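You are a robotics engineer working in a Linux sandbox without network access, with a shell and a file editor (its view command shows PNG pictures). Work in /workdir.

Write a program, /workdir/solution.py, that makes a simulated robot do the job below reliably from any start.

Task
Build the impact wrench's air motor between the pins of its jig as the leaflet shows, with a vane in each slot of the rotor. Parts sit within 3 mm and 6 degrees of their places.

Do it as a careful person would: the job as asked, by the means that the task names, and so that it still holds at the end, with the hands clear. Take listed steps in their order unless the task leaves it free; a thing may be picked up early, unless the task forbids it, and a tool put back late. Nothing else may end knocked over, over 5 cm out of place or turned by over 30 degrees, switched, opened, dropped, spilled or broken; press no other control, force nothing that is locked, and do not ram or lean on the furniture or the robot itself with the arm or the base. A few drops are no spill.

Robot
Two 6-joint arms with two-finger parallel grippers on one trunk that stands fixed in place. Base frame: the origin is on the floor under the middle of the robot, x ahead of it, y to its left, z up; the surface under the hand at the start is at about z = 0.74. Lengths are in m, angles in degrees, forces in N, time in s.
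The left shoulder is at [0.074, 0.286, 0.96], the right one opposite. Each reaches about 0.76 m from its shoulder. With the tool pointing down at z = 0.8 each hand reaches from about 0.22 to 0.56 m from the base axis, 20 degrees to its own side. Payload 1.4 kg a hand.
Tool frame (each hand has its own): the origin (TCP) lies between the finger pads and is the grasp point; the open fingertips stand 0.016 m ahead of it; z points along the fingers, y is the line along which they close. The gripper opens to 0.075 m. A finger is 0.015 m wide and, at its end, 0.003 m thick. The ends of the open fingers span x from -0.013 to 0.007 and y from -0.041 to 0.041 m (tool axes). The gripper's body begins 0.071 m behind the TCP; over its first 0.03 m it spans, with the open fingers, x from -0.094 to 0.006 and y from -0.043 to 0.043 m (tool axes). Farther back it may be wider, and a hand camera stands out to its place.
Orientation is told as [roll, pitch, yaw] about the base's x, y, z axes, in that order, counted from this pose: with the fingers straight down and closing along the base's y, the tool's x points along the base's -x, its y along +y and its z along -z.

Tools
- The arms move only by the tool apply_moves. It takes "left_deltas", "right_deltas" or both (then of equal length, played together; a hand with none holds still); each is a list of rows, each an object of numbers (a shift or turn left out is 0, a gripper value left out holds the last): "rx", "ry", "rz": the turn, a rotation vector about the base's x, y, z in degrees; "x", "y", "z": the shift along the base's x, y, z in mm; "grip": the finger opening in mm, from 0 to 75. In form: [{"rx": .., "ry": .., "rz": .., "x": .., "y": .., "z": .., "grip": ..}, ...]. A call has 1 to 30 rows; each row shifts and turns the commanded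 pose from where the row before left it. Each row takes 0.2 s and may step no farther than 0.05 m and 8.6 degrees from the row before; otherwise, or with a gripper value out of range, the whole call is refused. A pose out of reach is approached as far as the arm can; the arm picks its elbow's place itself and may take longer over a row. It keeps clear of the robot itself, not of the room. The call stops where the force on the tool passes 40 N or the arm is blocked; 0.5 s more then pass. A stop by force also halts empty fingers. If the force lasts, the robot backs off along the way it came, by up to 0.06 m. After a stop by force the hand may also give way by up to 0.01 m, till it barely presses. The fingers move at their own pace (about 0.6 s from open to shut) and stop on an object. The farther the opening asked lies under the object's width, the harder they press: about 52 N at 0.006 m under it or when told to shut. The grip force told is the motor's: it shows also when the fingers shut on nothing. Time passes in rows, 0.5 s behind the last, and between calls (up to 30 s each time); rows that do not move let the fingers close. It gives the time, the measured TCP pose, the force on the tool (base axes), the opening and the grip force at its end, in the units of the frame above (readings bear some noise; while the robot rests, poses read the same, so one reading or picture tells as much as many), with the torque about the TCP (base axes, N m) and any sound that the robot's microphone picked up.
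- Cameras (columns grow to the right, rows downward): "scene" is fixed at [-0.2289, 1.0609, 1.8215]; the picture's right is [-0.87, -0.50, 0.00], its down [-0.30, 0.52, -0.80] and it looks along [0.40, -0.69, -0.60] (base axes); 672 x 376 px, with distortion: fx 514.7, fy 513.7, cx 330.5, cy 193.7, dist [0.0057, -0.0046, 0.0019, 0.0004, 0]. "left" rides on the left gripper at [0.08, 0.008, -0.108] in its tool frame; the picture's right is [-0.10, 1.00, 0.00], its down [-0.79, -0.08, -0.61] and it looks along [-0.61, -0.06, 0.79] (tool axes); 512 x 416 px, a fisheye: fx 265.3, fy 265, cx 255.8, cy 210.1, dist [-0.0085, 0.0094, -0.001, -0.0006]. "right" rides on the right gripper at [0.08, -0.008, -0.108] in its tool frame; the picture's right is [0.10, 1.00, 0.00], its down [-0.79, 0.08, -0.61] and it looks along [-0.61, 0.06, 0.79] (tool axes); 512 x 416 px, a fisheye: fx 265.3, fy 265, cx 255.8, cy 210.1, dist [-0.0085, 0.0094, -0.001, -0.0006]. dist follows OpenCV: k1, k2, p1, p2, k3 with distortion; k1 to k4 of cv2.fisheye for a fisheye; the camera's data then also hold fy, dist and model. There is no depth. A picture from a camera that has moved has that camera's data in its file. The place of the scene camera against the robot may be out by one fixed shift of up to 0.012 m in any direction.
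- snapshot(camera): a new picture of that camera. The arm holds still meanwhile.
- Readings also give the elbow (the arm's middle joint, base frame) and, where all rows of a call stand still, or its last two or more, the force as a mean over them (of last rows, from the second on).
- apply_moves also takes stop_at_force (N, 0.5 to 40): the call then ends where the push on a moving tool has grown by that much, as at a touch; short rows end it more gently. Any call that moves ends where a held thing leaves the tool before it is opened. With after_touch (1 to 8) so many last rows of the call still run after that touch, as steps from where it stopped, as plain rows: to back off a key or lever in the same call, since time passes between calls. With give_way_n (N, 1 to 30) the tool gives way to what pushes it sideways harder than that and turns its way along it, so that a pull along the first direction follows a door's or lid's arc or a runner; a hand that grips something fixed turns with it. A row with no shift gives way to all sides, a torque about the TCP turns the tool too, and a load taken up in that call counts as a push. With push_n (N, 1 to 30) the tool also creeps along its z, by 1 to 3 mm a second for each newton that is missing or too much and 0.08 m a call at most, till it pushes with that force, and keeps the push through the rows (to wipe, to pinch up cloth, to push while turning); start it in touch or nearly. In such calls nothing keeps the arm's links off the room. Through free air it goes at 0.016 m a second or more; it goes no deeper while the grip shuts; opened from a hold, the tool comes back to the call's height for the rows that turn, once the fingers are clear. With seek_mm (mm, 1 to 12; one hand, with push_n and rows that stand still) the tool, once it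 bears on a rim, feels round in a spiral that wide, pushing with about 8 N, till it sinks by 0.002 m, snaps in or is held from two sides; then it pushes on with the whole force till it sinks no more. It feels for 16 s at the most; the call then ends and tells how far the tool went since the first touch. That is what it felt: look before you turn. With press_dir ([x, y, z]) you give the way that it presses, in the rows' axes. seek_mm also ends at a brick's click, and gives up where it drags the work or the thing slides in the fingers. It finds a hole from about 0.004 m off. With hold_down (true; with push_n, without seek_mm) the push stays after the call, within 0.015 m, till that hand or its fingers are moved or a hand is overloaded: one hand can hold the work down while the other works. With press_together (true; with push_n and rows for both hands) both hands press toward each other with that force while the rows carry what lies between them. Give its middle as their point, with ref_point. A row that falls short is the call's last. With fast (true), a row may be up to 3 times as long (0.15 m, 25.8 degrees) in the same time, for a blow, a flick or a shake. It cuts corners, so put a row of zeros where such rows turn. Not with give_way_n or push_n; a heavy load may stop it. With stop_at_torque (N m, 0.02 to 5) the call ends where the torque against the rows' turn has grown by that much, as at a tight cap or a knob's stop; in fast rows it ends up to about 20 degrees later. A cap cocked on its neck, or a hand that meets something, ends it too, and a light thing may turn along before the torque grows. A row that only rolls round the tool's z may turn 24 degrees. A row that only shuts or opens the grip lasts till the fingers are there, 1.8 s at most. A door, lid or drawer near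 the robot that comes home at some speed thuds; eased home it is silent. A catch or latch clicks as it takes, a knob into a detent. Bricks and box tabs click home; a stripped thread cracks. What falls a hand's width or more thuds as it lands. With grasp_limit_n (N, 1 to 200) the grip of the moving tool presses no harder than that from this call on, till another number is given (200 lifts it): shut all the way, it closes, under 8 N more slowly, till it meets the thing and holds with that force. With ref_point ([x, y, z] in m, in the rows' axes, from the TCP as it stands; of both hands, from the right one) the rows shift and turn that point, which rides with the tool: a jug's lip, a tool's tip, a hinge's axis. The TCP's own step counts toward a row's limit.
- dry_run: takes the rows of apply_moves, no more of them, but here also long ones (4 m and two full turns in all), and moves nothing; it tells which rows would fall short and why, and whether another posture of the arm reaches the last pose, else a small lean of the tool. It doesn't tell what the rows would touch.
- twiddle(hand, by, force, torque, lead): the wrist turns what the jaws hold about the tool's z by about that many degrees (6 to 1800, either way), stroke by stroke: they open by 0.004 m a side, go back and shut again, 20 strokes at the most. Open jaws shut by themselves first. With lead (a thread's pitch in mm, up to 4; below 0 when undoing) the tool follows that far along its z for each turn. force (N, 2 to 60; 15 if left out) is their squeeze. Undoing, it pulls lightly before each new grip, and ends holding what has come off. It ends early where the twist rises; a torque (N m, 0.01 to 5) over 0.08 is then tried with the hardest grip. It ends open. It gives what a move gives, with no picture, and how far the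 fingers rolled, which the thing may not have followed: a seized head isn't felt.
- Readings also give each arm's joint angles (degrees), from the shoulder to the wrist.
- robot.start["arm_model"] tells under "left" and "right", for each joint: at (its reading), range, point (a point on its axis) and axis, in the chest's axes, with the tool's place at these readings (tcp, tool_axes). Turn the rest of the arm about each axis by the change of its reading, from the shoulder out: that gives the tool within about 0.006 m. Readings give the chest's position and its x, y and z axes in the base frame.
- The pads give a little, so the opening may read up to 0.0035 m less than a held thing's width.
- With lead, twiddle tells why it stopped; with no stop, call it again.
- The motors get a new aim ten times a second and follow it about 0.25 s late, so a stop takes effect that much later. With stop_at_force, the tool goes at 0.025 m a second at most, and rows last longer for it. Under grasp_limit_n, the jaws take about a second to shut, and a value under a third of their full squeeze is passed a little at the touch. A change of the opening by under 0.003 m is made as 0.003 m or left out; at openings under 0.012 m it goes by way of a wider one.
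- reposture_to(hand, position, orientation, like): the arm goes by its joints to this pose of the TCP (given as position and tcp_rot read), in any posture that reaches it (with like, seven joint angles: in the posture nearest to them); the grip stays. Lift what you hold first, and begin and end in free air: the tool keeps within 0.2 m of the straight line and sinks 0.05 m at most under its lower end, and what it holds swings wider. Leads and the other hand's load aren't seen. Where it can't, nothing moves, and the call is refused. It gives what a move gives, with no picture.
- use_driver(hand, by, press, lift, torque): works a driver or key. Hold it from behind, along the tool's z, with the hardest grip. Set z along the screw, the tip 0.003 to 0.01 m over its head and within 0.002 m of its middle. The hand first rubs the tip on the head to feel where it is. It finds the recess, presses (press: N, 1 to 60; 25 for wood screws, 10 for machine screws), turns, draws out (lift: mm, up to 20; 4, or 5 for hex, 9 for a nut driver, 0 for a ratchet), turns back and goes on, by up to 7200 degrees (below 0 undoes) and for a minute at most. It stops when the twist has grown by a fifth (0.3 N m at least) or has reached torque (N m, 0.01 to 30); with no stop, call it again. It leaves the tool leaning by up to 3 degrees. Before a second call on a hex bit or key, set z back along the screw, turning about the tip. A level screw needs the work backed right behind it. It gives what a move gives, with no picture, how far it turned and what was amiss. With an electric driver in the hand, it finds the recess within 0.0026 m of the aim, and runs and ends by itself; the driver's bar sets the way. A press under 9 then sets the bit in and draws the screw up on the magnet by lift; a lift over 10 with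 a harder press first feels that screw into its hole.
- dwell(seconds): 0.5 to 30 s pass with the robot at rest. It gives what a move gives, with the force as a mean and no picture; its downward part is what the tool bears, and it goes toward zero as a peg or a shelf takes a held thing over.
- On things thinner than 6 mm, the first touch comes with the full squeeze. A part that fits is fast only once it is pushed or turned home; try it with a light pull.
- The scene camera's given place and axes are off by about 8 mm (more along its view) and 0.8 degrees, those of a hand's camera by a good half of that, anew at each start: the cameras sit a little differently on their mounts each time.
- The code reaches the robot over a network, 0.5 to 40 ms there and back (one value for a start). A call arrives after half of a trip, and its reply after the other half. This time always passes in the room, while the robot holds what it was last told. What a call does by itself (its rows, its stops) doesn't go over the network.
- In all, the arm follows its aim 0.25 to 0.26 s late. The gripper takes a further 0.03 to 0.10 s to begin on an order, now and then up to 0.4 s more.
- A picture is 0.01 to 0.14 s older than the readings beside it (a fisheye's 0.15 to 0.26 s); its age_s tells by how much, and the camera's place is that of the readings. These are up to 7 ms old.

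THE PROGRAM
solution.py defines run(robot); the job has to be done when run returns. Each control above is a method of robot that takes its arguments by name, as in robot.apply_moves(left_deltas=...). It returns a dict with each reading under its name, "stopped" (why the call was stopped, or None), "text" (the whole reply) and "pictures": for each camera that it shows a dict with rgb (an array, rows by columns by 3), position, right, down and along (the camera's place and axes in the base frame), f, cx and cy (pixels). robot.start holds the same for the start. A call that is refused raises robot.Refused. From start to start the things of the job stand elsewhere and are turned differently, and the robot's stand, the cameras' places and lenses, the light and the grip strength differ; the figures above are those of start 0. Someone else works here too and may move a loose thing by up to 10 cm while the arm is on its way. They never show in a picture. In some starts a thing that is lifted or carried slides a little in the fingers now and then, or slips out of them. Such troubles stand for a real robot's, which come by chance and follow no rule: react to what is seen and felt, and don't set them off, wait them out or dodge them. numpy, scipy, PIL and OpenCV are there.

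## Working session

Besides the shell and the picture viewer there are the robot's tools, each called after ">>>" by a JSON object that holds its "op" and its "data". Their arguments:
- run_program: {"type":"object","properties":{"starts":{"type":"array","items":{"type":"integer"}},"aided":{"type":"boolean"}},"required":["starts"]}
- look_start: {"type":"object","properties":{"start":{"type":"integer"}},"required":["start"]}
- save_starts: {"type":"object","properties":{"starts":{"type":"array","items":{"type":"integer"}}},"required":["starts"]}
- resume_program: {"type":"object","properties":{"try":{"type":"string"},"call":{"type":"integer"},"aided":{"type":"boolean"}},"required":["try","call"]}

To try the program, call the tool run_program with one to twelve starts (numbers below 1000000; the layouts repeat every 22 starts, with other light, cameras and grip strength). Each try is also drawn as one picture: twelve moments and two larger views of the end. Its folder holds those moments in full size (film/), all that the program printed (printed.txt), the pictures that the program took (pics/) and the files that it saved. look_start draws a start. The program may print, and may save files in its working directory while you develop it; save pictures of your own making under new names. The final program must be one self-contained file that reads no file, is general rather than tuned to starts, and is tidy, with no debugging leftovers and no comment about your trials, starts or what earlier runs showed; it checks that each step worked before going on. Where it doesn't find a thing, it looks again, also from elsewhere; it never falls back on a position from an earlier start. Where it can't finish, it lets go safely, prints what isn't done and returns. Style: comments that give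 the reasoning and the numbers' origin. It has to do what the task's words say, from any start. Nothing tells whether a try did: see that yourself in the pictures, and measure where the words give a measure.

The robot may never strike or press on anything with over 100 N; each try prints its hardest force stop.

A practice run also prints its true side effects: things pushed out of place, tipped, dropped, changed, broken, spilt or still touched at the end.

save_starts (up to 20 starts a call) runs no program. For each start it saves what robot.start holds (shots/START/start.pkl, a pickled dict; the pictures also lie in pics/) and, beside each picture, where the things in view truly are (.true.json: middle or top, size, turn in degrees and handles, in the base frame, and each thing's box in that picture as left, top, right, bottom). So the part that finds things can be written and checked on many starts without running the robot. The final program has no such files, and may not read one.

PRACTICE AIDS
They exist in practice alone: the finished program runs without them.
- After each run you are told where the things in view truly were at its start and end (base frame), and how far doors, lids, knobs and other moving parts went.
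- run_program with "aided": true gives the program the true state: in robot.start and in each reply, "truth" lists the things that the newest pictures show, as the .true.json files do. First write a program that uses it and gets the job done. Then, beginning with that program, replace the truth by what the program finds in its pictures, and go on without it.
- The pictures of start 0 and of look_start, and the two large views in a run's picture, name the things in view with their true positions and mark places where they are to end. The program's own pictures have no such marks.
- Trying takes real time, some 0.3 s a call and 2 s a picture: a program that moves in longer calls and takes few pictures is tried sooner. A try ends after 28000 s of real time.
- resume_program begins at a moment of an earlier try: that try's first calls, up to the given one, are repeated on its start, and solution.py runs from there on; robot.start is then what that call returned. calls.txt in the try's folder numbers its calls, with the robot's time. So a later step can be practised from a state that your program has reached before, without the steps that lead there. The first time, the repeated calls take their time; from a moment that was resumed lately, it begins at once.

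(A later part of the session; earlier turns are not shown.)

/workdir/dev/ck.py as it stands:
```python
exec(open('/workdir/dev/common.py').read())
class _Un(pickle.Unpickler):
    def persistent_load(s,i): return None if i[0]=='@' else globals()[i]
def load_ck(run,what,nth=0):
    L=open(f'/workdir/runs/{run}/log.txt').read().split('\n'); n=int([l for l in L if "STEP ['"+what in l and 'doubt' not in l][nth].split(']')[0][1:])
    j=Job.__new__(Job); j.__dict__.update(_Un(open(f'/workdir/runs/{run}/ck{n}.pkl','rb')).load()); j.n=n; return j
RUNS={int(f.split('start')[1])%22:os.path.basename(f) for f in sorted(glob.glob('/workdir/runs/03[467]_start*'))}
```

```bash
cd /workdir && cat build.sh && wc -l src/* && cat tmp/v8.py && echo ------- && cat tmp/v9.py && cat dev/vdrop.py
```

```text
#!/bin/bash
# build.sh [final | extra files]
cd /workdir
if [ "$1" = final ]; then cat src/*.py > solution.py; else cat src/*.py "$@" dev/hooks.py > solution.py; fi
python -m py_compile solution.py
    79 src/10_geom.py
   126 src/20_shapes.py
   251 src/25_parts.py
   314 src/30_view.py
    63 src/40_chain.py
   194 src/50_arm.py
   221 src/60_find.py
   313 src/70_bench.py
   274 src/80_moves.py
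   310 src/90_job.py
  2145 total
exec(open('/workdir/dev/ck.py').read())
def att(T): z=T.R[:,2]; yaw=heading(np.cross(T.R[:,1],EZ)); return int(yaw),int(np.degrees(np.arctan2(z@level(yaw),-z[2])))
runs={int(f.split('start')[1])%22:os.path.basename(f) for f in sorted(glob.glob('/workdir/runs/04[02459]_start*'))}
for L,run in sorted(runs.items()):
    try: j=load_ck(run,'vane',0)
    except IndexError: continue
    v=j.vanes[0]; j.vanes=[v]; v.holder=None; rotor=j.rotor; s=''
    for roll in (0,90):
        v.pose=on_table(v.shape,Pose((-130,0,0),turn(EZ*-90)@turn(EX*90))@upright(-EZ*20,roll))
        g=lying_vane_grasps(v.pose,[0],[45],[13]); ways=np.arange(-105,106,5)
        goals=[upright(rotor.pose.p,way)@upright((11.9+.7*room_in_slot(way),0,25),f) for way in ways for f in (0,180)]
        s+=' | '
        for a in j.arms:
            m=j.setting(a,v,g,goals,np.array([True]))[:,0].reshape(-1,2).max(1)
            s+=a.side[0]+str(ways[np.isfinite(m)].tolist()).replace(' ','')
    print(L,j.calibration.base.p[:2].round(),s)
-------
exec(open('/workdir/dev/ck.py').read())
def att(T): z=T.R[:,2]; yaw=heading(np.cross(T.R[:,1],EZ)); return int(yaw),int(np.degrees(np.arctan2(z@level(yaw),-z[2])))
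j=load_ck('044_start334','vane',0)
v=j.vanes[0]; j.vanes=[v]; v.holder=None; rotor=j.rotor
for roll in (0,90):
    v.pose=on_table(v.shape,Pose((-130,0,0),turn(EZ*-90)@turn(EX*90))@upright(-EZ*20,roll))
    g=lying_vane_grasps(v.pose,[0],[45],[13]); G=Pose(g.p[0],g.R[0]); print(g.width,g.worth,G.p,att(v.pose@G),(v.pose@G).p)
    for way in range(-105,106,15):
      for f in (0,180):
        T=upright(rotor.pose.p,way)@upright((11.9+.7*room_in_slot(way),0,25),f)@G
        rs=[[float(a.chain.room(j.calibration.joints(a,T.p[None]+EZ*l,T.R[None]))[0].round()) for l in (0,47)] for a in j.arms]
        if max(r[0] for r in rs)>0:
            h=Hand(g.release,whole=True)
            print(way,f,att(T),T.p,rs,{s.NAME:round(float(min(s.gap(p.inv()@(T@h.points)).min(),h.gap(T.inv()@(p@s.points)).min())),1) for s,p in j.known(v) if s.NAME in('rotor','jig','leaflet','cylinder')})
# forced drops of vanes: the fingers open at a random point of a carry to the jig
import random
_left=[3]
_follow=Arm.follow
_armed=[None]
def follow(self,aims,pace,turning=6.0):
    if _armed[0] is None or not self.held: return _follow(self,aims,pace,turning)
    share=_armed[0]; _armed[0]=None
    rows=[]; play=self.play; self.play=rows.extend; _follow(self,aims,pace,turning); del self.play
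    length=np.cumsum([np.linalg.norm([r['x'],r['y'],r['z']]) for r in rows]); k=int(np.searchsorted(length,share*length[-1]))
    rows[k]['grip']=min(75,self.opening+14); thing,self.held=self.held,None
    self.play(rows[:k+4]); self.aim=self.reading; self.fingers(0); self.held=thing
    L('FORCED drop',thing.shape.NAME,'share %.2f'%share)
    self.take_readings(self.robot.dwell(seconds=0.5))
Arm.follow=follow
_put=Job.put_in
def put_in(self,move,*a):
    if move.thing in self.vanes and move.thing.pose.tilt<10 and _left[0] and a[0] is self.rotor:
        _left[0]-=1; _armed[0]=_rng.uniform(0.05,0.9)
    return _put(self,move,*a)
Job.put_in=put_in
_init=Job.__init__
def init(self,robot):
    global _rng
    _rng=random.Random(int(os.getcwd().split('start')[-1])); _init(self,robot)
Job.__init__=init
```

```bash
cd /workdir && cat src/80_moves.py src/90_job.py
```

```text
# ---------------------------------------------------------------- taking things up and setting them down

class Grasps:
    """Ways to hold a thing: tool poses (p, R) in its frame, and what each is worth beforehand.

    `place` gives the middle of the pads' ends for each lean, as (back from the axis, height).
    `width` is what the fingers meet, `opening` how wide they come, `lift` how far up they are clear of it.
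    """

    def __init__(self, shape, yaws, leans, places, width, opening, lift, frame=Pose()):
        rows = [(yaw, lean, *place) for yaw in yaws for lean in leans for place in places(lean)]
        self.yaw, self.lean, back, height = np.array(rows, float).T
        self.R = attitude(self.yaw, self.lean)
        self.p = np.outer(height, EZ) - back[:, None] * (attitude(self.yaw, 0) @ -EX) - PAD * self.R[..., 2]
        self.p, self.R = frame @ self.p, frame.R @ self.R
        clear = Hand(opening, whole=True).gap((shape.points - self.p[:, None]) @ self.R).min(1) > 1
        self.worth = np.where(clear, -0.15 * np.abs(self.lean - 15) - 0.5 * np.abs(back), -np.inf)
        self.width, self.opening, self.lift = width, opening, lift
        self.release = min(OPEN, max(width + 9, 13))  # under 12 mm the fingers go by way of a wider opening
        self.press = 0  # how much lower the hand is sent before it shuts

    def tools(self, pose, which):
        return pose @ self.p[which], pose.R @ self.R[which]

    def holds(self, arm):
        """The pads give a little, so the opening reads less than the width."""
        return max(self.width - 3.5, 0.8) < arm.opening < self.width + 1


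def tip_drop(lean):
    """How far the fingers' lowest corner lies below the middle of the pads' ends."""
    return 5 * np.cos(np.radians(lean)) + 6.5 * np.abs(np.sin(np.radians(lean)))


def ring_grasps(shape):
    """Across the outside, away from the notches; an end plate with the fingertips 2 mm above its underside."""
    yaws = [yaw for yaw in range(0, 360, 6) if abs(wrap(yaw - 90, 180)) > 27]
    places = lambda lean: [(0, max(2 + tip_drop(lean), shape.HEIGHT - 13))]
    grasps = Grasps(shape, yaws, range(0, 51, 5), places, 2 * shape.RADIUS, OPEN, 35)
    grasps.worth -= 0.2 * np.maximum(np.abs(wrap(grasps.yaw, 180)) - 40, 0)  # a notch shows best when it faces the camera
    grasps.worth -= np.maximum(grasps.lean - 40, 0)  # leaning farther, the camera gets too low to see the top
    return grasps


def shaft_grasps(pose):
    """Of a rotor that stands, all round; of one that lies, with the fingers closing level."""
    yaws, leans = range(0, 360, 10), range(0, 51, 5)
    if pose.tilt > 20:
        yaws, leans = [heading(-pose.R[2])], range(40, 66, 5)
    grasps = Grasps(Rotor(), yaws, leans, lambda lean: [(0, 52)], 2 * Rotor.SHAFT_R, 34, 30)
    grasps.worth -= np.maximum(grasps.lean - 45, 0)  # leaning farther, the camera gets too low to see into the cylinder
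    return grasps


def lying_grasps(shape, pose):
    """Of a round thing that lies: from above, either way round, with the pads' ends a little past its axis.
    First by the body; a rotor then by the shaft, for when its body lies against something; last from aslant, which reaches farther."""
    if isinstance(shape, Vane):
        yield lying_vane_grasps(pose, [0, 180], range(-50, 51, 5), (-13, 0, 13))
        yield lying_vane_grasps(pose, [90, 270], range(-50, 51, 5), (-4, 0, 4))
        return
    leans = [side * lean for side in (1, -1) for lean in range(40, 141, 5)]
    holds = [(shape.RADIUS, 2, (14, 20, 26), 24, 45)]
    if isinstance(shape, Rotor):
        holds += [(Rotor.SHAFT_R, 5, (52,), 24, 35), (Rotor.SHAFT_R, 1, (52,), 9, 35)]
    for rolls in ([0], [-15, 15], [-30, 30]):
        for radius, past, heights, spare, lift in holds:
            places = lambda lean: [(-past * np.sign(lean), height) for height in heights]
            yaws = heading(pose.R[2]) + np.add.outer([0, 180], rolls).ravel()
            grasps = Grasps(shape, yaws, leans, places, 2 * radius, min(OPEN, 2 * radius + spare), lift)
            grasps.worth += 0.15 * (np.abs(grasps.lean - 15) - np.abs(np.abs(grasps.lean) - 90))
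            yield grasps


def vane_grasps(most_lean):
    """By the faces, at the top, so that most of it can go into its slot."""
    places = lambda lean: [(back, Vane.HEIGHT - 5) for back in (-4.5, -3, -1.5, 0, 1.5, 3)]
    return Grasps(Vane(), [0, 180], range(5, most_lean + 1, 5), places, 2 * Vane.HALF_Y, 24, 28)


def lying_vane_grasps(pose, yaws, leans, backs):
    """The yaws count from the way that its lower end points. It may be only 3 mm high, so the fingertips are pressed onto what it lies on."""
    corners = pose @ Vane().solids[0].corners
    under = upright(np.r_[corners.mean(0)[:2], corners[:, 2].min()], heading(-pose.R[:, 2]))
    width = np.ptp(corners @ level(under.yaw + yaws[0] + 90))
    places = lambda lean: [(back, 1.2 + tip_drop(lean)) for back in backs]
    grasps = Grasps(Vane(), yaws, leans, places, width, max(width + 8, 14), 25, pose.inv() @ under)
    grasps.release, grasps.press = max(width + 5, 13), 6
    return grasps


class Move:
    """A plan: this arm takes the thing with the tool at `grasp` in the thing's frame, and brings it to `goal`."""

    def __init__(self, arm, thing, grasps, which, goal, merit):
        self.arm, self.thing, self.grasps, self.goal, self.merit = arm, thing, grasps, goal, merit
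        self.grasp = Pose(grasps.p[which], grasps.R[which])


class Handling(Bench):
    def rate(self, arm, thing, grasps, poses, which, openings, lift):
        """How well the grasps `which` (columns) suit a thing at each of some poses (rows)."""
        merits = np.full((len(poses), len(which)), -np.inf)
        if which.any():
            p, R = (np.concatenate(parts) for parts in zip(*(grasps.tools(pose, which) for pose in poses)))
            merits[:, which] = self.ease(arm, p, R, openings, [0, lift], self.known(thing)).reshape(len(poses), -1)
        return merits

    def taking(self, arm, thing, grasps, starts, which):
        """The camera, too, should have a free view of the thing."""
        merits = grasps.worth + self.rate(arm, thing, grasps, starts, which & (grasps.worth > -np.inf), [grasps.opening], grasps.lift + 10)
        eyes = grasps.p + grasps.R @ arm.mount.p
        return merits - [40 * hidden(start @ eyes, start @ (EZ * thing.shape.HEIGHT), self.known(thing), 0) for start in starts]

    def setting(self, arm, thing, grasps, goals, which):
        lift = max(grasps.lift, OVER_ALL - (goals[0] @ thing.shape.points)[:, 2].min())
        return self.rate(arm, thing, grasps, goals, which, [grasps.width, grasps.release], 40 if thing.holder is self.jig else lift)

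    def plan(self, thing, grasps, goals, worths=0.0):
        """The best move of a thing to one of these goals, or None."""
        # Away from the jig, heights are seen to some mm only.
        start, moves = max(thing.pose, on_table(thing.shape, thing.pose), key=lambda pose: pose.p[2]), []
        for arm in self.arms:
            taking = self.taking(arm, thing, grasps, [start], True)[0]
            merits = self.setting(arm, thing, grasps, goals, taking > -np.inf) + taking + np.reshape(worths, (-1, 1))
            goal, grasp = np.unravel_index(merits.argmax(), merits.shape)
            moves.append(Move(arm, thing, grasps, grasp, goals[goal], merits.max()))
        return max((move for move in moves if move.merit > -np.inf), key=lambda move: move.merit, default=None)

    def plan_stopover(self, thing, grasps, stops, later_grasps, goals):
        """A move to one of these poses on the table; best to one from which a single move leads to a goal."""
        onward = np.full(len(stops), -100.0)
        for arm in self.arms:
            setting = self.setting(arm, thing, later_grasps, goals, later_grasps.worth > -np.inf).max(0)
            onward = np.maximum(onward, (self.taking(arm, thing, later_grasps, stops, setting > -np.inf) + setting).max(1))
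        return self.plan(thing, grasps, stops, onward)

    def close_on(self, move):
        """Brings the fingers around a thing, looking at it on the way, and shuts them."""
        arm, thing, grasps = move.arm, move.thing, move.grasps
        planned, name = thing.pose, thing.shape.NAME
        self.travel(arm, (thing.pose @ move.grasp).moved(EZ * grasps.lift))
        arm.fingers(grasps.opening)
        for lift, within in ((10, 0), (0, 1.3), (0, 1.3), (0, 2), (0, 2.8), (None, 4)):
            view = self.look(arm)
            if not self.see(view, thing, 8 if lift else 4) or np.abs(thing.pose.minus(planned)).max() > 15:
                raise Trouble(f"the {name} is not where it was")
            # To follow a fallen thing's turn about its axis would only tilt the fingers' line.
            level_R = turn_onto(planned.R[:, 2], thing.pose.R[:, 2]) @ planned.R
            target = Pose(thing.pose.p, level_R if planned.tilt > 10 else thing.pose.R) @ move.grasp
            miss = np.abs(target.minus(view.tool))
            if miss[:3].max() < within and miss[3:].max() < max(within, 3):
                break
            if lift is None or arm.reading.p[2] > arm.aim.p[2] + 9:
                raise Trouble(f"the hand doesn't get to the {name}")
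            if lift:
                arm.move(target.moved(EZ * lift))
            else:
                arm.come_down(target)
        if grasps.press:
            arm.move(arm.goal.moved(-EZ * grasps.press), pace=2)
        for opening in (grasps.release, grasps.release, grasps.opening):  # fingers that stop short get a new try
            arm.fingers(0)
            if grasps.holds(arm):
                break
            arm.fingers(opening)
        else:
            raise Trouble(f"the fingers missed the {name}")
        # The pads have centred it between them.
        grip = view.tool.inv() @ thing.pose
        if grasps.press:  # and its underside is level with the fingertips
            grip = view.tool.moved(EZ * ((thing.pose @ thing.shape.points)[:, 2].min() - (view.tool @ Hand(0).points)[:, 2].min())).inv() @ thing.pose
        arm.held, arm.squeezed = thing, arm.opening
        thing.grip = grip.moved(-EY * (grip @ (EZ * (move.grasp @ (EZ * PAD))[2]))[1])

    def pick(self, move):
        self.close_on(move)
        move.thing.holder = None
        move.arm.move(move.arm.goal.moved(EZ * (move.grasps.lift + 10)), pace=6)

    def let_go(self, move):
        arm, thing = move.arm, move.thing
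        thing.pose, thing.grip, arm.held = arm.goal @ thing.grip, None, None
        arm.fingers(move.grasps.release)
        arm.move(arm.goal.moved(EZ * move.grasps.lift), pace=6)

    def set_down(self, move, pose):
        """On the table. The aim lies 3 mm too low, so that the thing surely bears on it."""
        arm, thing = move.arm, move.thing
        self.travel(arm, pose.moved(EZ * 15) @ thing.grip.inv())
        self.look(arm)
        arm.move(pose.moved(-EZ * 3) @ thing.grip.inv(), pace=3)
        self.let_go(move)
        thing.pose = pose

    def miss(self, arm, base, target, load_free=True):
        """How far the held thing is from a pose in the frame of the thing `base`, along that pose's axes."""
        view = self.look(arm, load_free)
        # A low hand may hide the rotor, whose place the jig tells as well.
        if not self.see(view, base) and not (base.holder and view.anchored):
            raise Trouble(f"the {base.shape.NAME} is not to be seen")
        return ((base.pose @ target).inv() @ view.tool @ arm.held.grip).minus(Pose())

    def align(self, arm, base, target, within):
        """Brings the held thing to a pose in free air; `within` is what will do along its x and y."""
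        slacks = []
        for attempt in range(6):
            arm.come_down(base.pose @ target @ arm.held.grip.inv())
            miss = self.miss(arm, base, target)
            if arm.reading.p[2] > arm.aim.p[2] + 5:  # in free air the tool comes to rest 4 mm above its aim at the most
                raise Trouble(f"the {arm.held.shape.NAME} bears on something")
            if (np.abs(miss) < np.r_[within, 1.5, 1, 1, 1.5] * (1 + 0.2 * attempt)).all():
                return
            slacks.append(arm.slack)
            arm.slack = np.mean(slacks, axis=0)  # part of each miss is chance, which the next one won't repeat
        if np.abs(miss).max() > 2.5:
            raise Trouble(f"the hand doesn't bring the {arm.held.shape.NAME} to its place")

    def lower(self, arm, base, target, wiggle=()):
        """Lowers the held thing to a pose; tells how far from that it stays, along the pose's axes.

        The arm gives by about 1 mm per newton up and down, so a thing that stands on a rim bears on it lightly,
        and a wiggle (shifts along the thing's x and y, and turns about its z) lets it find the opening.
        An outstretched arm that gives also slides outward, by up to 0.8 mm for each mm.
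        """
        steps = [(0, 0, 0), *wiggle, (0, 0, 0)]
        arm.move(*(base.pose @ target @ upright((x, y, 0), yaw) @ arm.held.grip.inv() for x, y, yaw in steps), pace=4, turning=2)
        slack = arm.slack
        miss = self.miss(arm, base, target, load_free=False)[:3]
        arm.slack = slack  # what holds the thing back is no error of the arm's
        if np.hypot(*miss[:2]) > 4.5 + 0.6 * max(miss[2], 0):
            raise Trouble(f"the {arm.held.shape.NAME} has gone down beside its place")
        return miss

    def enter(self, arm, base, rim, within, *patterns):
        """Starts the held thing into an opening; `rim` is its pose where it meets that.
        Pictures tell least about the distance from the camera, so later tries aim a little nearer and farther."""
        for size, farther in ((4, 0), (5, -1.5), (6, 1.5)):
            sight = unit((base.pose @ rim.p - arm.goal @ arm.mount.p) * [1, 1, 0])
            aim = rim.moved(farther * sight @ base.pose.R)
            self.align(arm, base, aim.moved(EZ * 3), within)
            slid = np.zeros(3)
            for wiggle in [np.zeros((0, 3))] + [pattern(size) for pattern in patterns]:
                miss = self.lower(arm, base, aim.moved(-EZ * 7), wiggle - slid)
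                if miss[2] < 3.5:
                    return
                slid = miss * [1, 1, 0]
        raise Trouble(f"the {arm.held.shape.NAME} doesn't go in")

    def seat(self, arm, base, goal):
        """Lowers the held thing till it is at its goal; each further try aims lower, and so presses harder."""
        for beyond, wiggle in ((0, ()), (3, ()), (3, spiral(2.5)), (6, spiral(4))):
            if self.lower(arm, base, goal.moved(-EZ * beyond), wiggle)[2] < 2.5 + beyond:
                return
        raise Trouble(f"the {arm.held.shape.NAME} doesn't go down to its seat")


def spiral(size):
    """Friction and backlash swallow the first 2 mm of a wiggle."""
    return [(*(radius * level(36 * step)[:2]), 0.6 * radius * np.sin(0.4 * step))
            for step, radius in enumerate(np.linspace(1.5, size, int(10 * size)))]
< truncated lines 263-288 >
....HALF_X


def in_slot(way, depth, flip):
    """A vane's pose over the rotor's origin, with its lower end at the hub.
    Where there is room, its top leans outward, which keeps the fingers off the shaft."""
    corner = Pose(Rotor.SLOT_R * EX + EZ * (Rotor.HEIGHT - depth), turn(EY * (5 if room_in_slot(way) > 3 else 0)))
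    return upright((0, 0, 0), way) @ corner @ upright(Vane.HALF_X * EX, flip)


class Job(Handling):
    def __init__(self, robot):
        super().__init__(robot)
        self.stack = [self.black, self.cylinder, self.rotor, self.bronze]  # in the leaflet's order
        self.off_hub = dict.fromkeys(SLOTS)  # how far each slot's vane lies out; None while it has none
        self.setbacks, self.push_backs = dict.fromkeys(WAYS, 0), 0
        self.move = None  # the latest one
        self.in_doubt = True

    @property
    def empty(self):
        return [slot for slot in SLOTS if self.off_hub[slot] is None]

    def missing(self):
        """What is left to do, in order."""
        names = [part.shape.NAME for part in self.stack if part.holder is not self.jig]
        return names[:-1] + ["vane"] * len(self.empty) + names[-1:]

    def step(self):
        if self.in_doubt:
            self.take_stock()
            return
        part = next(part for part in self.stack if part.holder is not self.jig)
        if part is self.rotor:
            self.fit_rotor()
        elif part is not self.bronze:
            self.fit_ring(part)
        elif self.strays():
            self.push_back(self.strays()[0])
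        elif self.empty and any(vane.holder for vane in self.vanes):
            self.fit_vane(next(vane for vane in self.vanes if vane.holder))
        elif self.empty:
            self.fit_fallen_vane()
        elif self.ready_to_close():
            self.fit_ring(part)

    def take_stock(self):
        """Finds out afresh whether the part last handled is in the jig, and where the rest is."""
        if self.move:
            self.move.arm.failed_at.append(self.move.arm.goal)
        self.free_hands()
        if self.move and self.move.thing in self.stack:
            part, views = self.move.thing, []
            part.holder = None
            while len(views) < 2 and not part.holder:
                views.append(self.inspect(np.zeros(3), views))
                self.see_seated(views[-1], part)
        if self.move and self.rotor.holder and self.move.thing is not self.bronze:
            self.check_slots(SLOTS, [])
        self.move = None
        self.survey()
        self.in_doubt = False

    def free_hands(self):
        """A rotor that was being turned stays in the jig; a vane, which would fall over on the table, goes back into the rack."""
        move = self.move
        if move:
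            self.picture(move.arm)
        if not (move and move.arm.held):
            return
        thing = move.thing
        if thing in self.vanes and thing.pose.tilt < 10:
            rim = Pose(np.r_[thing.seat[:2], Rack.HEIGHT])
            with suppress(Trouble):
                self.put_in(move, self.rack, rim.moved(EZ * 25), [(self.enter, rim, (0.6, 0.3), crosswise, lengthwise), (self.seat, Pose(thing.seat))])
                thing.holder = self.rack
        if thing.holder:
            self.let_go(move)
        elif move.arm.held:
            spot = next(iter(self.free_spots(35, thing.pose.p, 1)), thing.pose.p)
            self.set_down(move, on_table(thing.shape, Pose(spot, thing.pose.R)))

    def take(self, move, name):
        if not move:
            raise Trouble(f"no hand can bring the {name} to its place")
        self.move = move
        self.pick(move)

    def fetch(self, part, grasps_at, goals, worths=0.0):
        """Takes up a part for one of these goals; where no single move will do, it is first set down anew."""
        for _ in range(3):
            move = self.plan(part, grasps_at(part.pose), goals, worths)
            if move:
                break
            self.rearrange(part, grasps_at, goals)
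        self.take(move, part.shape.NAME)
        return move

    def rearrange(self, part, grasps_at, goals):
        """Turns a part on the table, or moves it to a free place, to where a hand gets it better.
        A rotor or a vane that lies stays so, since it would hardly stand; a ring is stood up."""
        stays = not isinstance(part.shape, Ring) and part.pose.tilt > 20
        lies = stays or part.pose.tilt > 50
        flat = turn_onto(part.pose.R[:, 2], unit(part.pose.R[:, 2] * [1, 1, 0]) if stays else EZ) @ part.pose.R
        spots = self.free_spots(42, -EX * 130, 10 if stays else 4) if lies else [part.pose.p] + self.free_spots(42, part.pose.p, 2)
        stops = [on_table(part.shape, Pose(spot, turn(EZ * yaw) @ flat) @ Pose(-EZ * part.shape.HEIGHT / 2))
                 for spot in spots for yaw in range(0, 360, 15 if stays else 45)]
        move = None
        for grasps in lying_grasps(part.shape, part.pose) if lies else [grasps_at(part.pose)]:
            move = move or stops and self.plan_stopover(part, grasps, stops, grasps_at(stops[0]), goals)
        self.take(move, part.shape.NAME)
        self.set_down(move, move.goal)
        if not self.see(self.look(move.arm), part, 8, 180):
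            raise Trouble(f"the {part.shape.NAME} didn't stay where it was put")

    def put_in(self, move, base, above, stages):
        """Carries the held thing to a pose above its place, and takes it through the stages of going in."""
        for tries_left in (2, 1, 0):
            try:
                self.travel(move.arm, base.pose @ above @ move.thing.grip.inv())
                self.look(move.arm)
                for stage, *arguments in stages:
                    stage(move.arm, base, *arguments)
                return
            except Trouble:
                if not (tries_left and move.arm.held):
                    raise

    def leave(self, move):
        self.let_go(move)
        move.thing.pose = move.goal
        if not self.see_seated(self.look(move.arm), move.thing, 15):
            raise Trouble(f"the {move.thing.shape.NAME} is not to be seen at its place")

    def fit_ring(self, ring):
        # The leaflet has the cylinder's thick wall on the label's side.
        goals = [upright(ring.seat, yaw) for yaw in range(-90, 270, ring.shape.SYMMETRY)]
        move = self.fetch(ring, lambda pose: ring_grasps(ring.shape), goals)
        rim = Pose(EZ * Jig.PIN_TOP, move.goal.R)
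        self.put_in(move, self.jig, rim.moved(EZ * 12), [(self.enter, rim, (0.6, 0.6), twist, spiral), (self.seat, move.goal)])
        self.leave(move)

    def fit_rotor(self):
        """Its body goes into the middle of the bore, then its stub into the black plate."""
        yaws = np.arange(0, 360, 10)
        move = self.fetch(self.rotor, shaft_grasps, [upright(self.rotor.seat, yaw) for yaw in yaws], 8 * (yaws % 60 == WAYS[0]))
        rim = move.goal.moved(EX * Cylinder.BORE_AT[1] + EZ * Cylinder.HEIGHT)
        self.put_in(move, self.jig, rim.moved(EZ * (Jig.PIN_TOP + 10 - ON_CYLINDER)),
                    [(self.enter, rim, (1, 1), spiral), (self.seat, rim.moved(-EZ * 20)),
                     (self.enter, move.goal.moved(EZ * Rotor.STUB), (0.5, 0.5), spiral), (self.seat, move.goal)])
        self.leave(move)

    def turn_rotor(self, angle):
        """By this angle or, where no hand can do that in one go, by a part of it."""
        rotor, shares = self.rotor, np.array([1, 0.5, 0.25])
        goals = [rotor.pose.moved(by=EZ * share * np.clip(angle, -70, 70)) for share in shares]
        move = self.plan(rotor, shaft_grasps(rotor.pose), goals, 30 * shares)
        if not move:
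            raise Trouble("no hand can turn the rotor")
        self.move, angle = move, wrap(move.goal.yaw - rotor.pose.yaw)
        self.close_on(move)
        start = move.arm.goal @ rotor.grip
        # The vanes creep outward the less, the brisker the turn. They trail askew; a little too far and back straightens them.
        beyond = angle + 3 * np.sign(angle)
        steps = [*np.linspace(0, beyond, 2 + int(abs(beyond) / 8)), beyond, beyond, angle]
        move.arm.move(*(start.moved(by=EZ * step) @ rotor.grip.inv() for step in steps), turning=8.3)
        self.leave(move)

    def bring_slot(self, slots, way, within):
        """Turns the rotor till one of these slots has this heading in the room; tells which one."""
        for attempt in range(12):
            slot = min(slots, key=lambda slot: abs(wrap(way - self.rotor.pose.yaw - slot)))
            angle = wrap(way - self.rotor.pose.yaw - slot)
            if abs(angle) < within + min(0.5 * attempt, 2):
                return slot
            self.turn_rotor(angle)
        raise Trouble("the rotor doesn't follow the hand")

    def plan_vane(self, vane, way):
        """Into a slot with this heading in the room. Depth counts the more, the more room there is to bounce."""
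        goals = [Pose(self.rotor.pose.p) @ in_slot(way, depth, flip) for depth in VANE_DEPTHS for flip in (0, 180)]
        grasps = vane_grasps(35 if abs(wrap(way - 90, 180)) < 30 else 50)  # from the side, a low hand hides too much of the rotor
        return self.plan(vane, grasps, goals, 0.7 * min(room_in_slot(way), 5) * VANE_DEPTHS.repeat(2))

    def choose_slot(self, vane):
        """Vanes creep outward as the rotor turns, so it is turned only when no empty slot suits a hand where it is."""
        turns = lambda way, slot: round(abs(wrap(way - self.rotor.pose.yaw - slot)) / 60)
        for _, _, way, slot in sorted((turns(way, slot) + self.setbacks[way], WAYS.index(way), way, slot) for way in WAYS for slot in self.empty):
            if self.plan_vane(vane, way):
                self.bring_slot([slot], way, 3.5)
                move = self.plan_vane(vane, self.rotor.pose.yaw + slot)
                if move:
                    return move, way, slot
        self.vanes.sort(key=lambda other: other is vane)
        raise Trouble("no hand can bring the vane to a slot")

    def fit_vane(self, vane):
        rotor = self.rotor
        move, way, slot = self.choose_slot(vane)
        goal = upright(rotor.pose.p, rotor.pose.yaw).inv() @ move.goal
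        self.take(move, "vane")
        play = min(room_in_slot(way) / 2, 2)
        rim = goal.moved(play * level(slot) + EZ * (Rotor.HEIGHT - goal.p[2]))
        patterns = (crosswise, lengthwise) if play > 1 else (lengthwise, crosswise)
        self.setbacks[way] += 1
        self.put_in(move, rotor, rim.moved(EZ * 25), [(self.enter, rim, (min(play, 1), 0.3), *patterns), (self.seat, rim.moved(-EZ * 13)),
                                                     (self.lower, goal.moved(-1.5 * level(slot)))])  # so that it surely meets the hub
        self.setbacks[way] -= 1
        self.leave_vane(move, slot)

    def fit_fallen_vane(self):
        """It can only be had by its edges, with the hand leaning forward, so it goes in with the hand leaning backward.
        That takes a free place on the table to start from, and the roomiest side of the cylinder."""
        if not self.vanes:
            raise Trouble("a vane is not to be found")
        self.vanes.append(self.vanes.pop(0))
        rotor, vane, ways = self.rotor, self.vanes[-1], np.arange(-105, 106, 5)
        grasps = lambda pose: lying_vane_grasps(pose, [0], [45], [13])
        goals = lambda ways: [upright(rotor.pose.p, way) @ upright((Rotor.SLOT_R + Vane.HALF_X + 0.7 * room_in_slot(way), 0, Rotor.HEIGHT - VANE_DEPTHS[0]), flip)
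                              for way in ways for flip in (0, 180)]
        self.find_vane(vane)
        self.rearrange(vane, grasps, goals(ways))
        move = self.plan(vane, grasps(vane.pose), goals(ways), 5 * room_in_slot(ways).repeat(2))
        if move:
            slot = self.bring_slot(self.empty, heading(move.goal.p - rotor.pose.p), 2)
            move = self.plan(vane, grasps(vane.pose), goals([rotor.pose.yaw + slot]))
        self.take(move, "vane")
        goal = upright(rotor.pose.p, rotor.pose.yaw).inv() @ move.goal
        rim = goal.moved(EZ * VANE_DEPTHS[0])
        self.put_in(move, rotor, rim.moved(EZ * 25), [(self.enter, rim, (1, 0.3), crosswise, lengthwise), (self.seat, goal)])
        self.leave_vane(move, slot)

    def leave_vane(self, move, slot):
        self.let_go(move)
        move.thing.lose()
        self.check_slots([slot], [self.look(move.arm)])
        if slot in self.empty:
            raise Trouble("the vane is not to be seen in its slot")
        self.vanes.remove(move.thing)

    def strays(self):
        """The slots whose vanes are nearly 3 mm from their place, 0.5 mm off the hub.
        To push one back lets the others creep, so the bound widens each time."""
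        return [slot for slot in SLOTS if (self.off_hub[slot] or 0) > 3.3 + 0.15 * self.push_backs]

    def push_back(self, slot):
        """The cylinder's thick wall does that, as the vane is turned there."""
        self.push_backs += 1
        self.bring_slot([slot], np.copysign(150, wrap(self.rotor.pose.yaw + slot)), 2)
        self.off_hub[slot] = 0

    def ready_to_close(self):
        """A last look at what the bronze plate is to cover."""
        self.bring_slot(SLOTS, WAYS[0], 2)
        self.check_slots(SLOTS, [])
        self.bring_slot(SLOTS, WAYS[0], 3)
        return not self.empty and not self.strays()

    def check_slots(self, slots, views):
        """Notes how the vanes lie in these slots. The shaft or a pin hides one of them from each side."""
        unseen, rotor = set(slots), self.rotor
        for k in range(9):
            if k in (5, 7):
                if unseen.isdisjoint(self.empty):  # a vane that has been seen is not worth a turn
                    return
                self.turn_rotor(25)
            if k == len(views):
                views.append(self.inspect(rotor.seat, views[-2:]))
            if not self.see(views[k], rotor):
                continue
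            for slot in sorted(unseen):
                pose = rotor.pose @ upright((0, 0, 0), slot)
                if slot_shows(views[k], pose, self.known(self.cylinder)):
                    unseen.remove(slot)
                    self.off_hub[slot] = vane_off_hub(views[k], pose)
            if not unseen:
                return
        raise Trouble("the rotor's slots are not to be seen")


def run(robot):
    job, troubles = Job(robot), []
    while job.missing() and troubles.count(len(job.missing())) < 8:
        try:
            job.step()
        except (Trouble, robot.Refused) as trouble:
            print(f"{trouble}; looking again")
            troubles.append(len(job.missing()))
            job.in_doubt = True
    for last_step in [job.free_hands] + [arm.park for arm in job.arms]:
        for _ in range(3):
            try:
                last_step()
                break
            except (Trouble, robot.Refused) as trouble:
                print(trouble)
    print("not done: " + ", ".join(job.missing()) if job.missing() else "the air motor is built")
```

```bash
cd /workdir && cat dev/ck.py && python tmp/v9.py 2>&1 | cut -c1-260; sed -n 260,290p <(cat src/80_moves.py src/90_job.py)
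```

```text
exec(open('/workdir/dev/common.py').read())
class _Un(pickle.Unpickler):
    def persistent_load(s,i): return None if i[0]=='@' else globals()[i]
def load_ck(run,what,nth=0):
    L=open(f'/workdir/runs/{run}/log.txt').read().split('\n'); n=int([l for l in L if "STEP ['"+what in l and 'doubt' not in l][nth].split(']')[0][1:])
    j=Job.__new__(Job); j.__dict__.update(_Un(open(f'/workdir/runs/{run}/ck{n}.pkl','rb')).load()); j.n=n; return j
RUNS={int(f.split('start')[1])%22:os.path.basename(f) for f in sorted(glob.glob('/workdir/runs/03[467]_start*'))}
11.000000000000004 [-11.] [ 0.   15.61 40.78] (0, 45) [-150.78   -0.     17.11]
-60 180 (-150, -44) [ -6.32 -21.34  93.72] [[14.0, 14.0], [-59.0, -59.0]] {'jig': -0.6, 'leaflet': 108.7, 'cylinder': 10.1, 'rotor': -0.1}
-15 0 (75, -44) [19.44 10.75 93.72] [[7.0, 0.0], [-28.0, -32.0]] {'jig': 7.2, 'leaflet': 29.4, 'cylinder': 10.0, 'rotor': 0.9}
0 0 (90, -44) [16.03 15.57 93.72] [[8.0, 8.0], [-24.0, -28.0]] {'jig': 0.6, 'leaflet': 55.6, 'cylinder': 10.0, 'rotor': 0.7}
0 180 (-90, -44) [ 16.03 -15.65  93.72] [[-26.0, -30.0], [5.0, 5.0]] {'jig': 0.6, 'leaflet': 54.2, 'cylinder': 10.0, 'rotor': 0.7}
15 180 (-75, -44) [ 19.44 -10.84  93.72] [[-31.0, -34.0], [15.0, 10.0]] {'jig': 7.2, 'leaflet': 28.2, 'cylinder': 10.0, 'rotor': 0.8}
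60 0 (149, -44) [-6.32 21.25 93.72] [[-61.0, -61.0], [17.0, 17.0]] {'jig': -0.7, 'leaflet': 116.0, 'cylinder': 10.0, 'rotor': -0.1}
3.0000000000000044 [-11.] [11.61  0.   40.78] (0, 45) [-150.78   -0.     17.11]
-105 180 (75, -44) [-1.21 -2.33 93.72] [[22.0, 18.0], [-28.0, -32.0]] {'jig': -1.4, 'leaflet': 47.7, 'cylinder': 10.1, 'rotor': 1.5}
-90 0 (-89, -44) [ -0.59 -26.18  93.72] [[-27.0, -31.0], [6.0, 6.0]] {'jig': 4.1, 'leaflet': 68.9, 'cylinder': 10.0, 'rotor': 5.1}
-90 180 (90, -44) [-0.59 -2.96 93.72] [[4.0, 4.0], [-24.0, -28.0]] {'jig': 4.1, 'leaflet': 70.3, 'cylinder': 10.1, 'rotor': 1.6}
-75 0 (-74, -44) [  6.31 -25.81  93.72] [[-31.0, -35.0], [26.0, 22.0]] {'jig': -1.4, 'leaflet': 39.8, 'cylinder': 10.0, 'rotor': 5.6}
-30 180 (150, -44) [ 3.51 -2.41 93.72] [[-60.0, -60.0], [14.0, 14.0]] {'jig': 7.6, 'leaflet': 101.6, 'cylinder': 10.0, 'rotor': 1.6}
30 180 (-150, -44) [ 3.51  2.32 93.72] [[11.0, 11.0], [-58.0, -58.0]] {'jig': 7.5, 'leaflet': 94.3, 'cylinder': 10.0, 'rotor': 1.6}
75 0 (75, -44) [ 6.31 25.73 93.72] [[20.0, 15.0], [-29.0, -32.0]] {'jig': -1.4, 'leaflet': 41.2, 'cylinder': 10.0, 'rotor': 5.6}
90 0 (90, -44) [-0.59 26.09 93.72] [[9.0, 9.0], [-25.0, -29.0]] {'jig': 4.1, 'leaflet': 70.5, 'cylinder': 10.0, 'rotor': 5.1}
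90 180 (-90, -44) [-0.59  2.87 93.72] [[-26.0, -30.0], [2.0, 2.0]] {'jig': 4.1, 'leaflet': 69.1, 'cylinder': 10.0, 'rotor': 1.6}
105 180 (-74, -44) [-1.21  2.25 93.72] [[-31.0, -35.0], [23.0, 23.0]] {'jig': -1.4, 'leaflet': 46.7, 'cylinder': 10.0, 'rotor': 1.5}
    """Friction and backlash swallow the first 2 mm of a wiggle."""
    return [(*(radius * level(36 * step)[:2]), 0.6 * radius * np.sin(0.4 * step))
            for step, radius in enumerate(np.linspace(1.5, size, int(10 * size)))]


def lengthwise(size):
    return [(x, 0, 0) for x, y, yaw in spiral(size)]


def crosswise(size):
    return [(0, y, 0) for x, y, yaw in spiral(size)]


def twist(size):
    return [(0, 0, share * size) for share in (0.5, -0.5, 1, -1)]


# ---------------------------------------------------------------- the job

SLOTS = range(0, 360, 60)  # the slots' headings in the rotor's frame
WAYS = (30, -30, 90, -90, 150, -150)  # and in the room, as the leaflet shows them; the roomiest first
# A vane is let go at one of these depths, as the shaft and the pins allow; at the last, the fingertips are just over the rotor.
# It drops the rest of the way, and the farther that is, the more it may bounce outward.
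VANE_DEPTHS = np.array([15, 19, 22, 25])


def room_in_slot(way):
    """How much play a vane has between the hub and the cylinder's wall, in a slot with this heading."""
    return Cylinder.BORE + Cylinder.BORE_AT[1] * np.cos(np.radians(way)) - Rotor.SLOT_R - 2 * Vane.HALF_X
```

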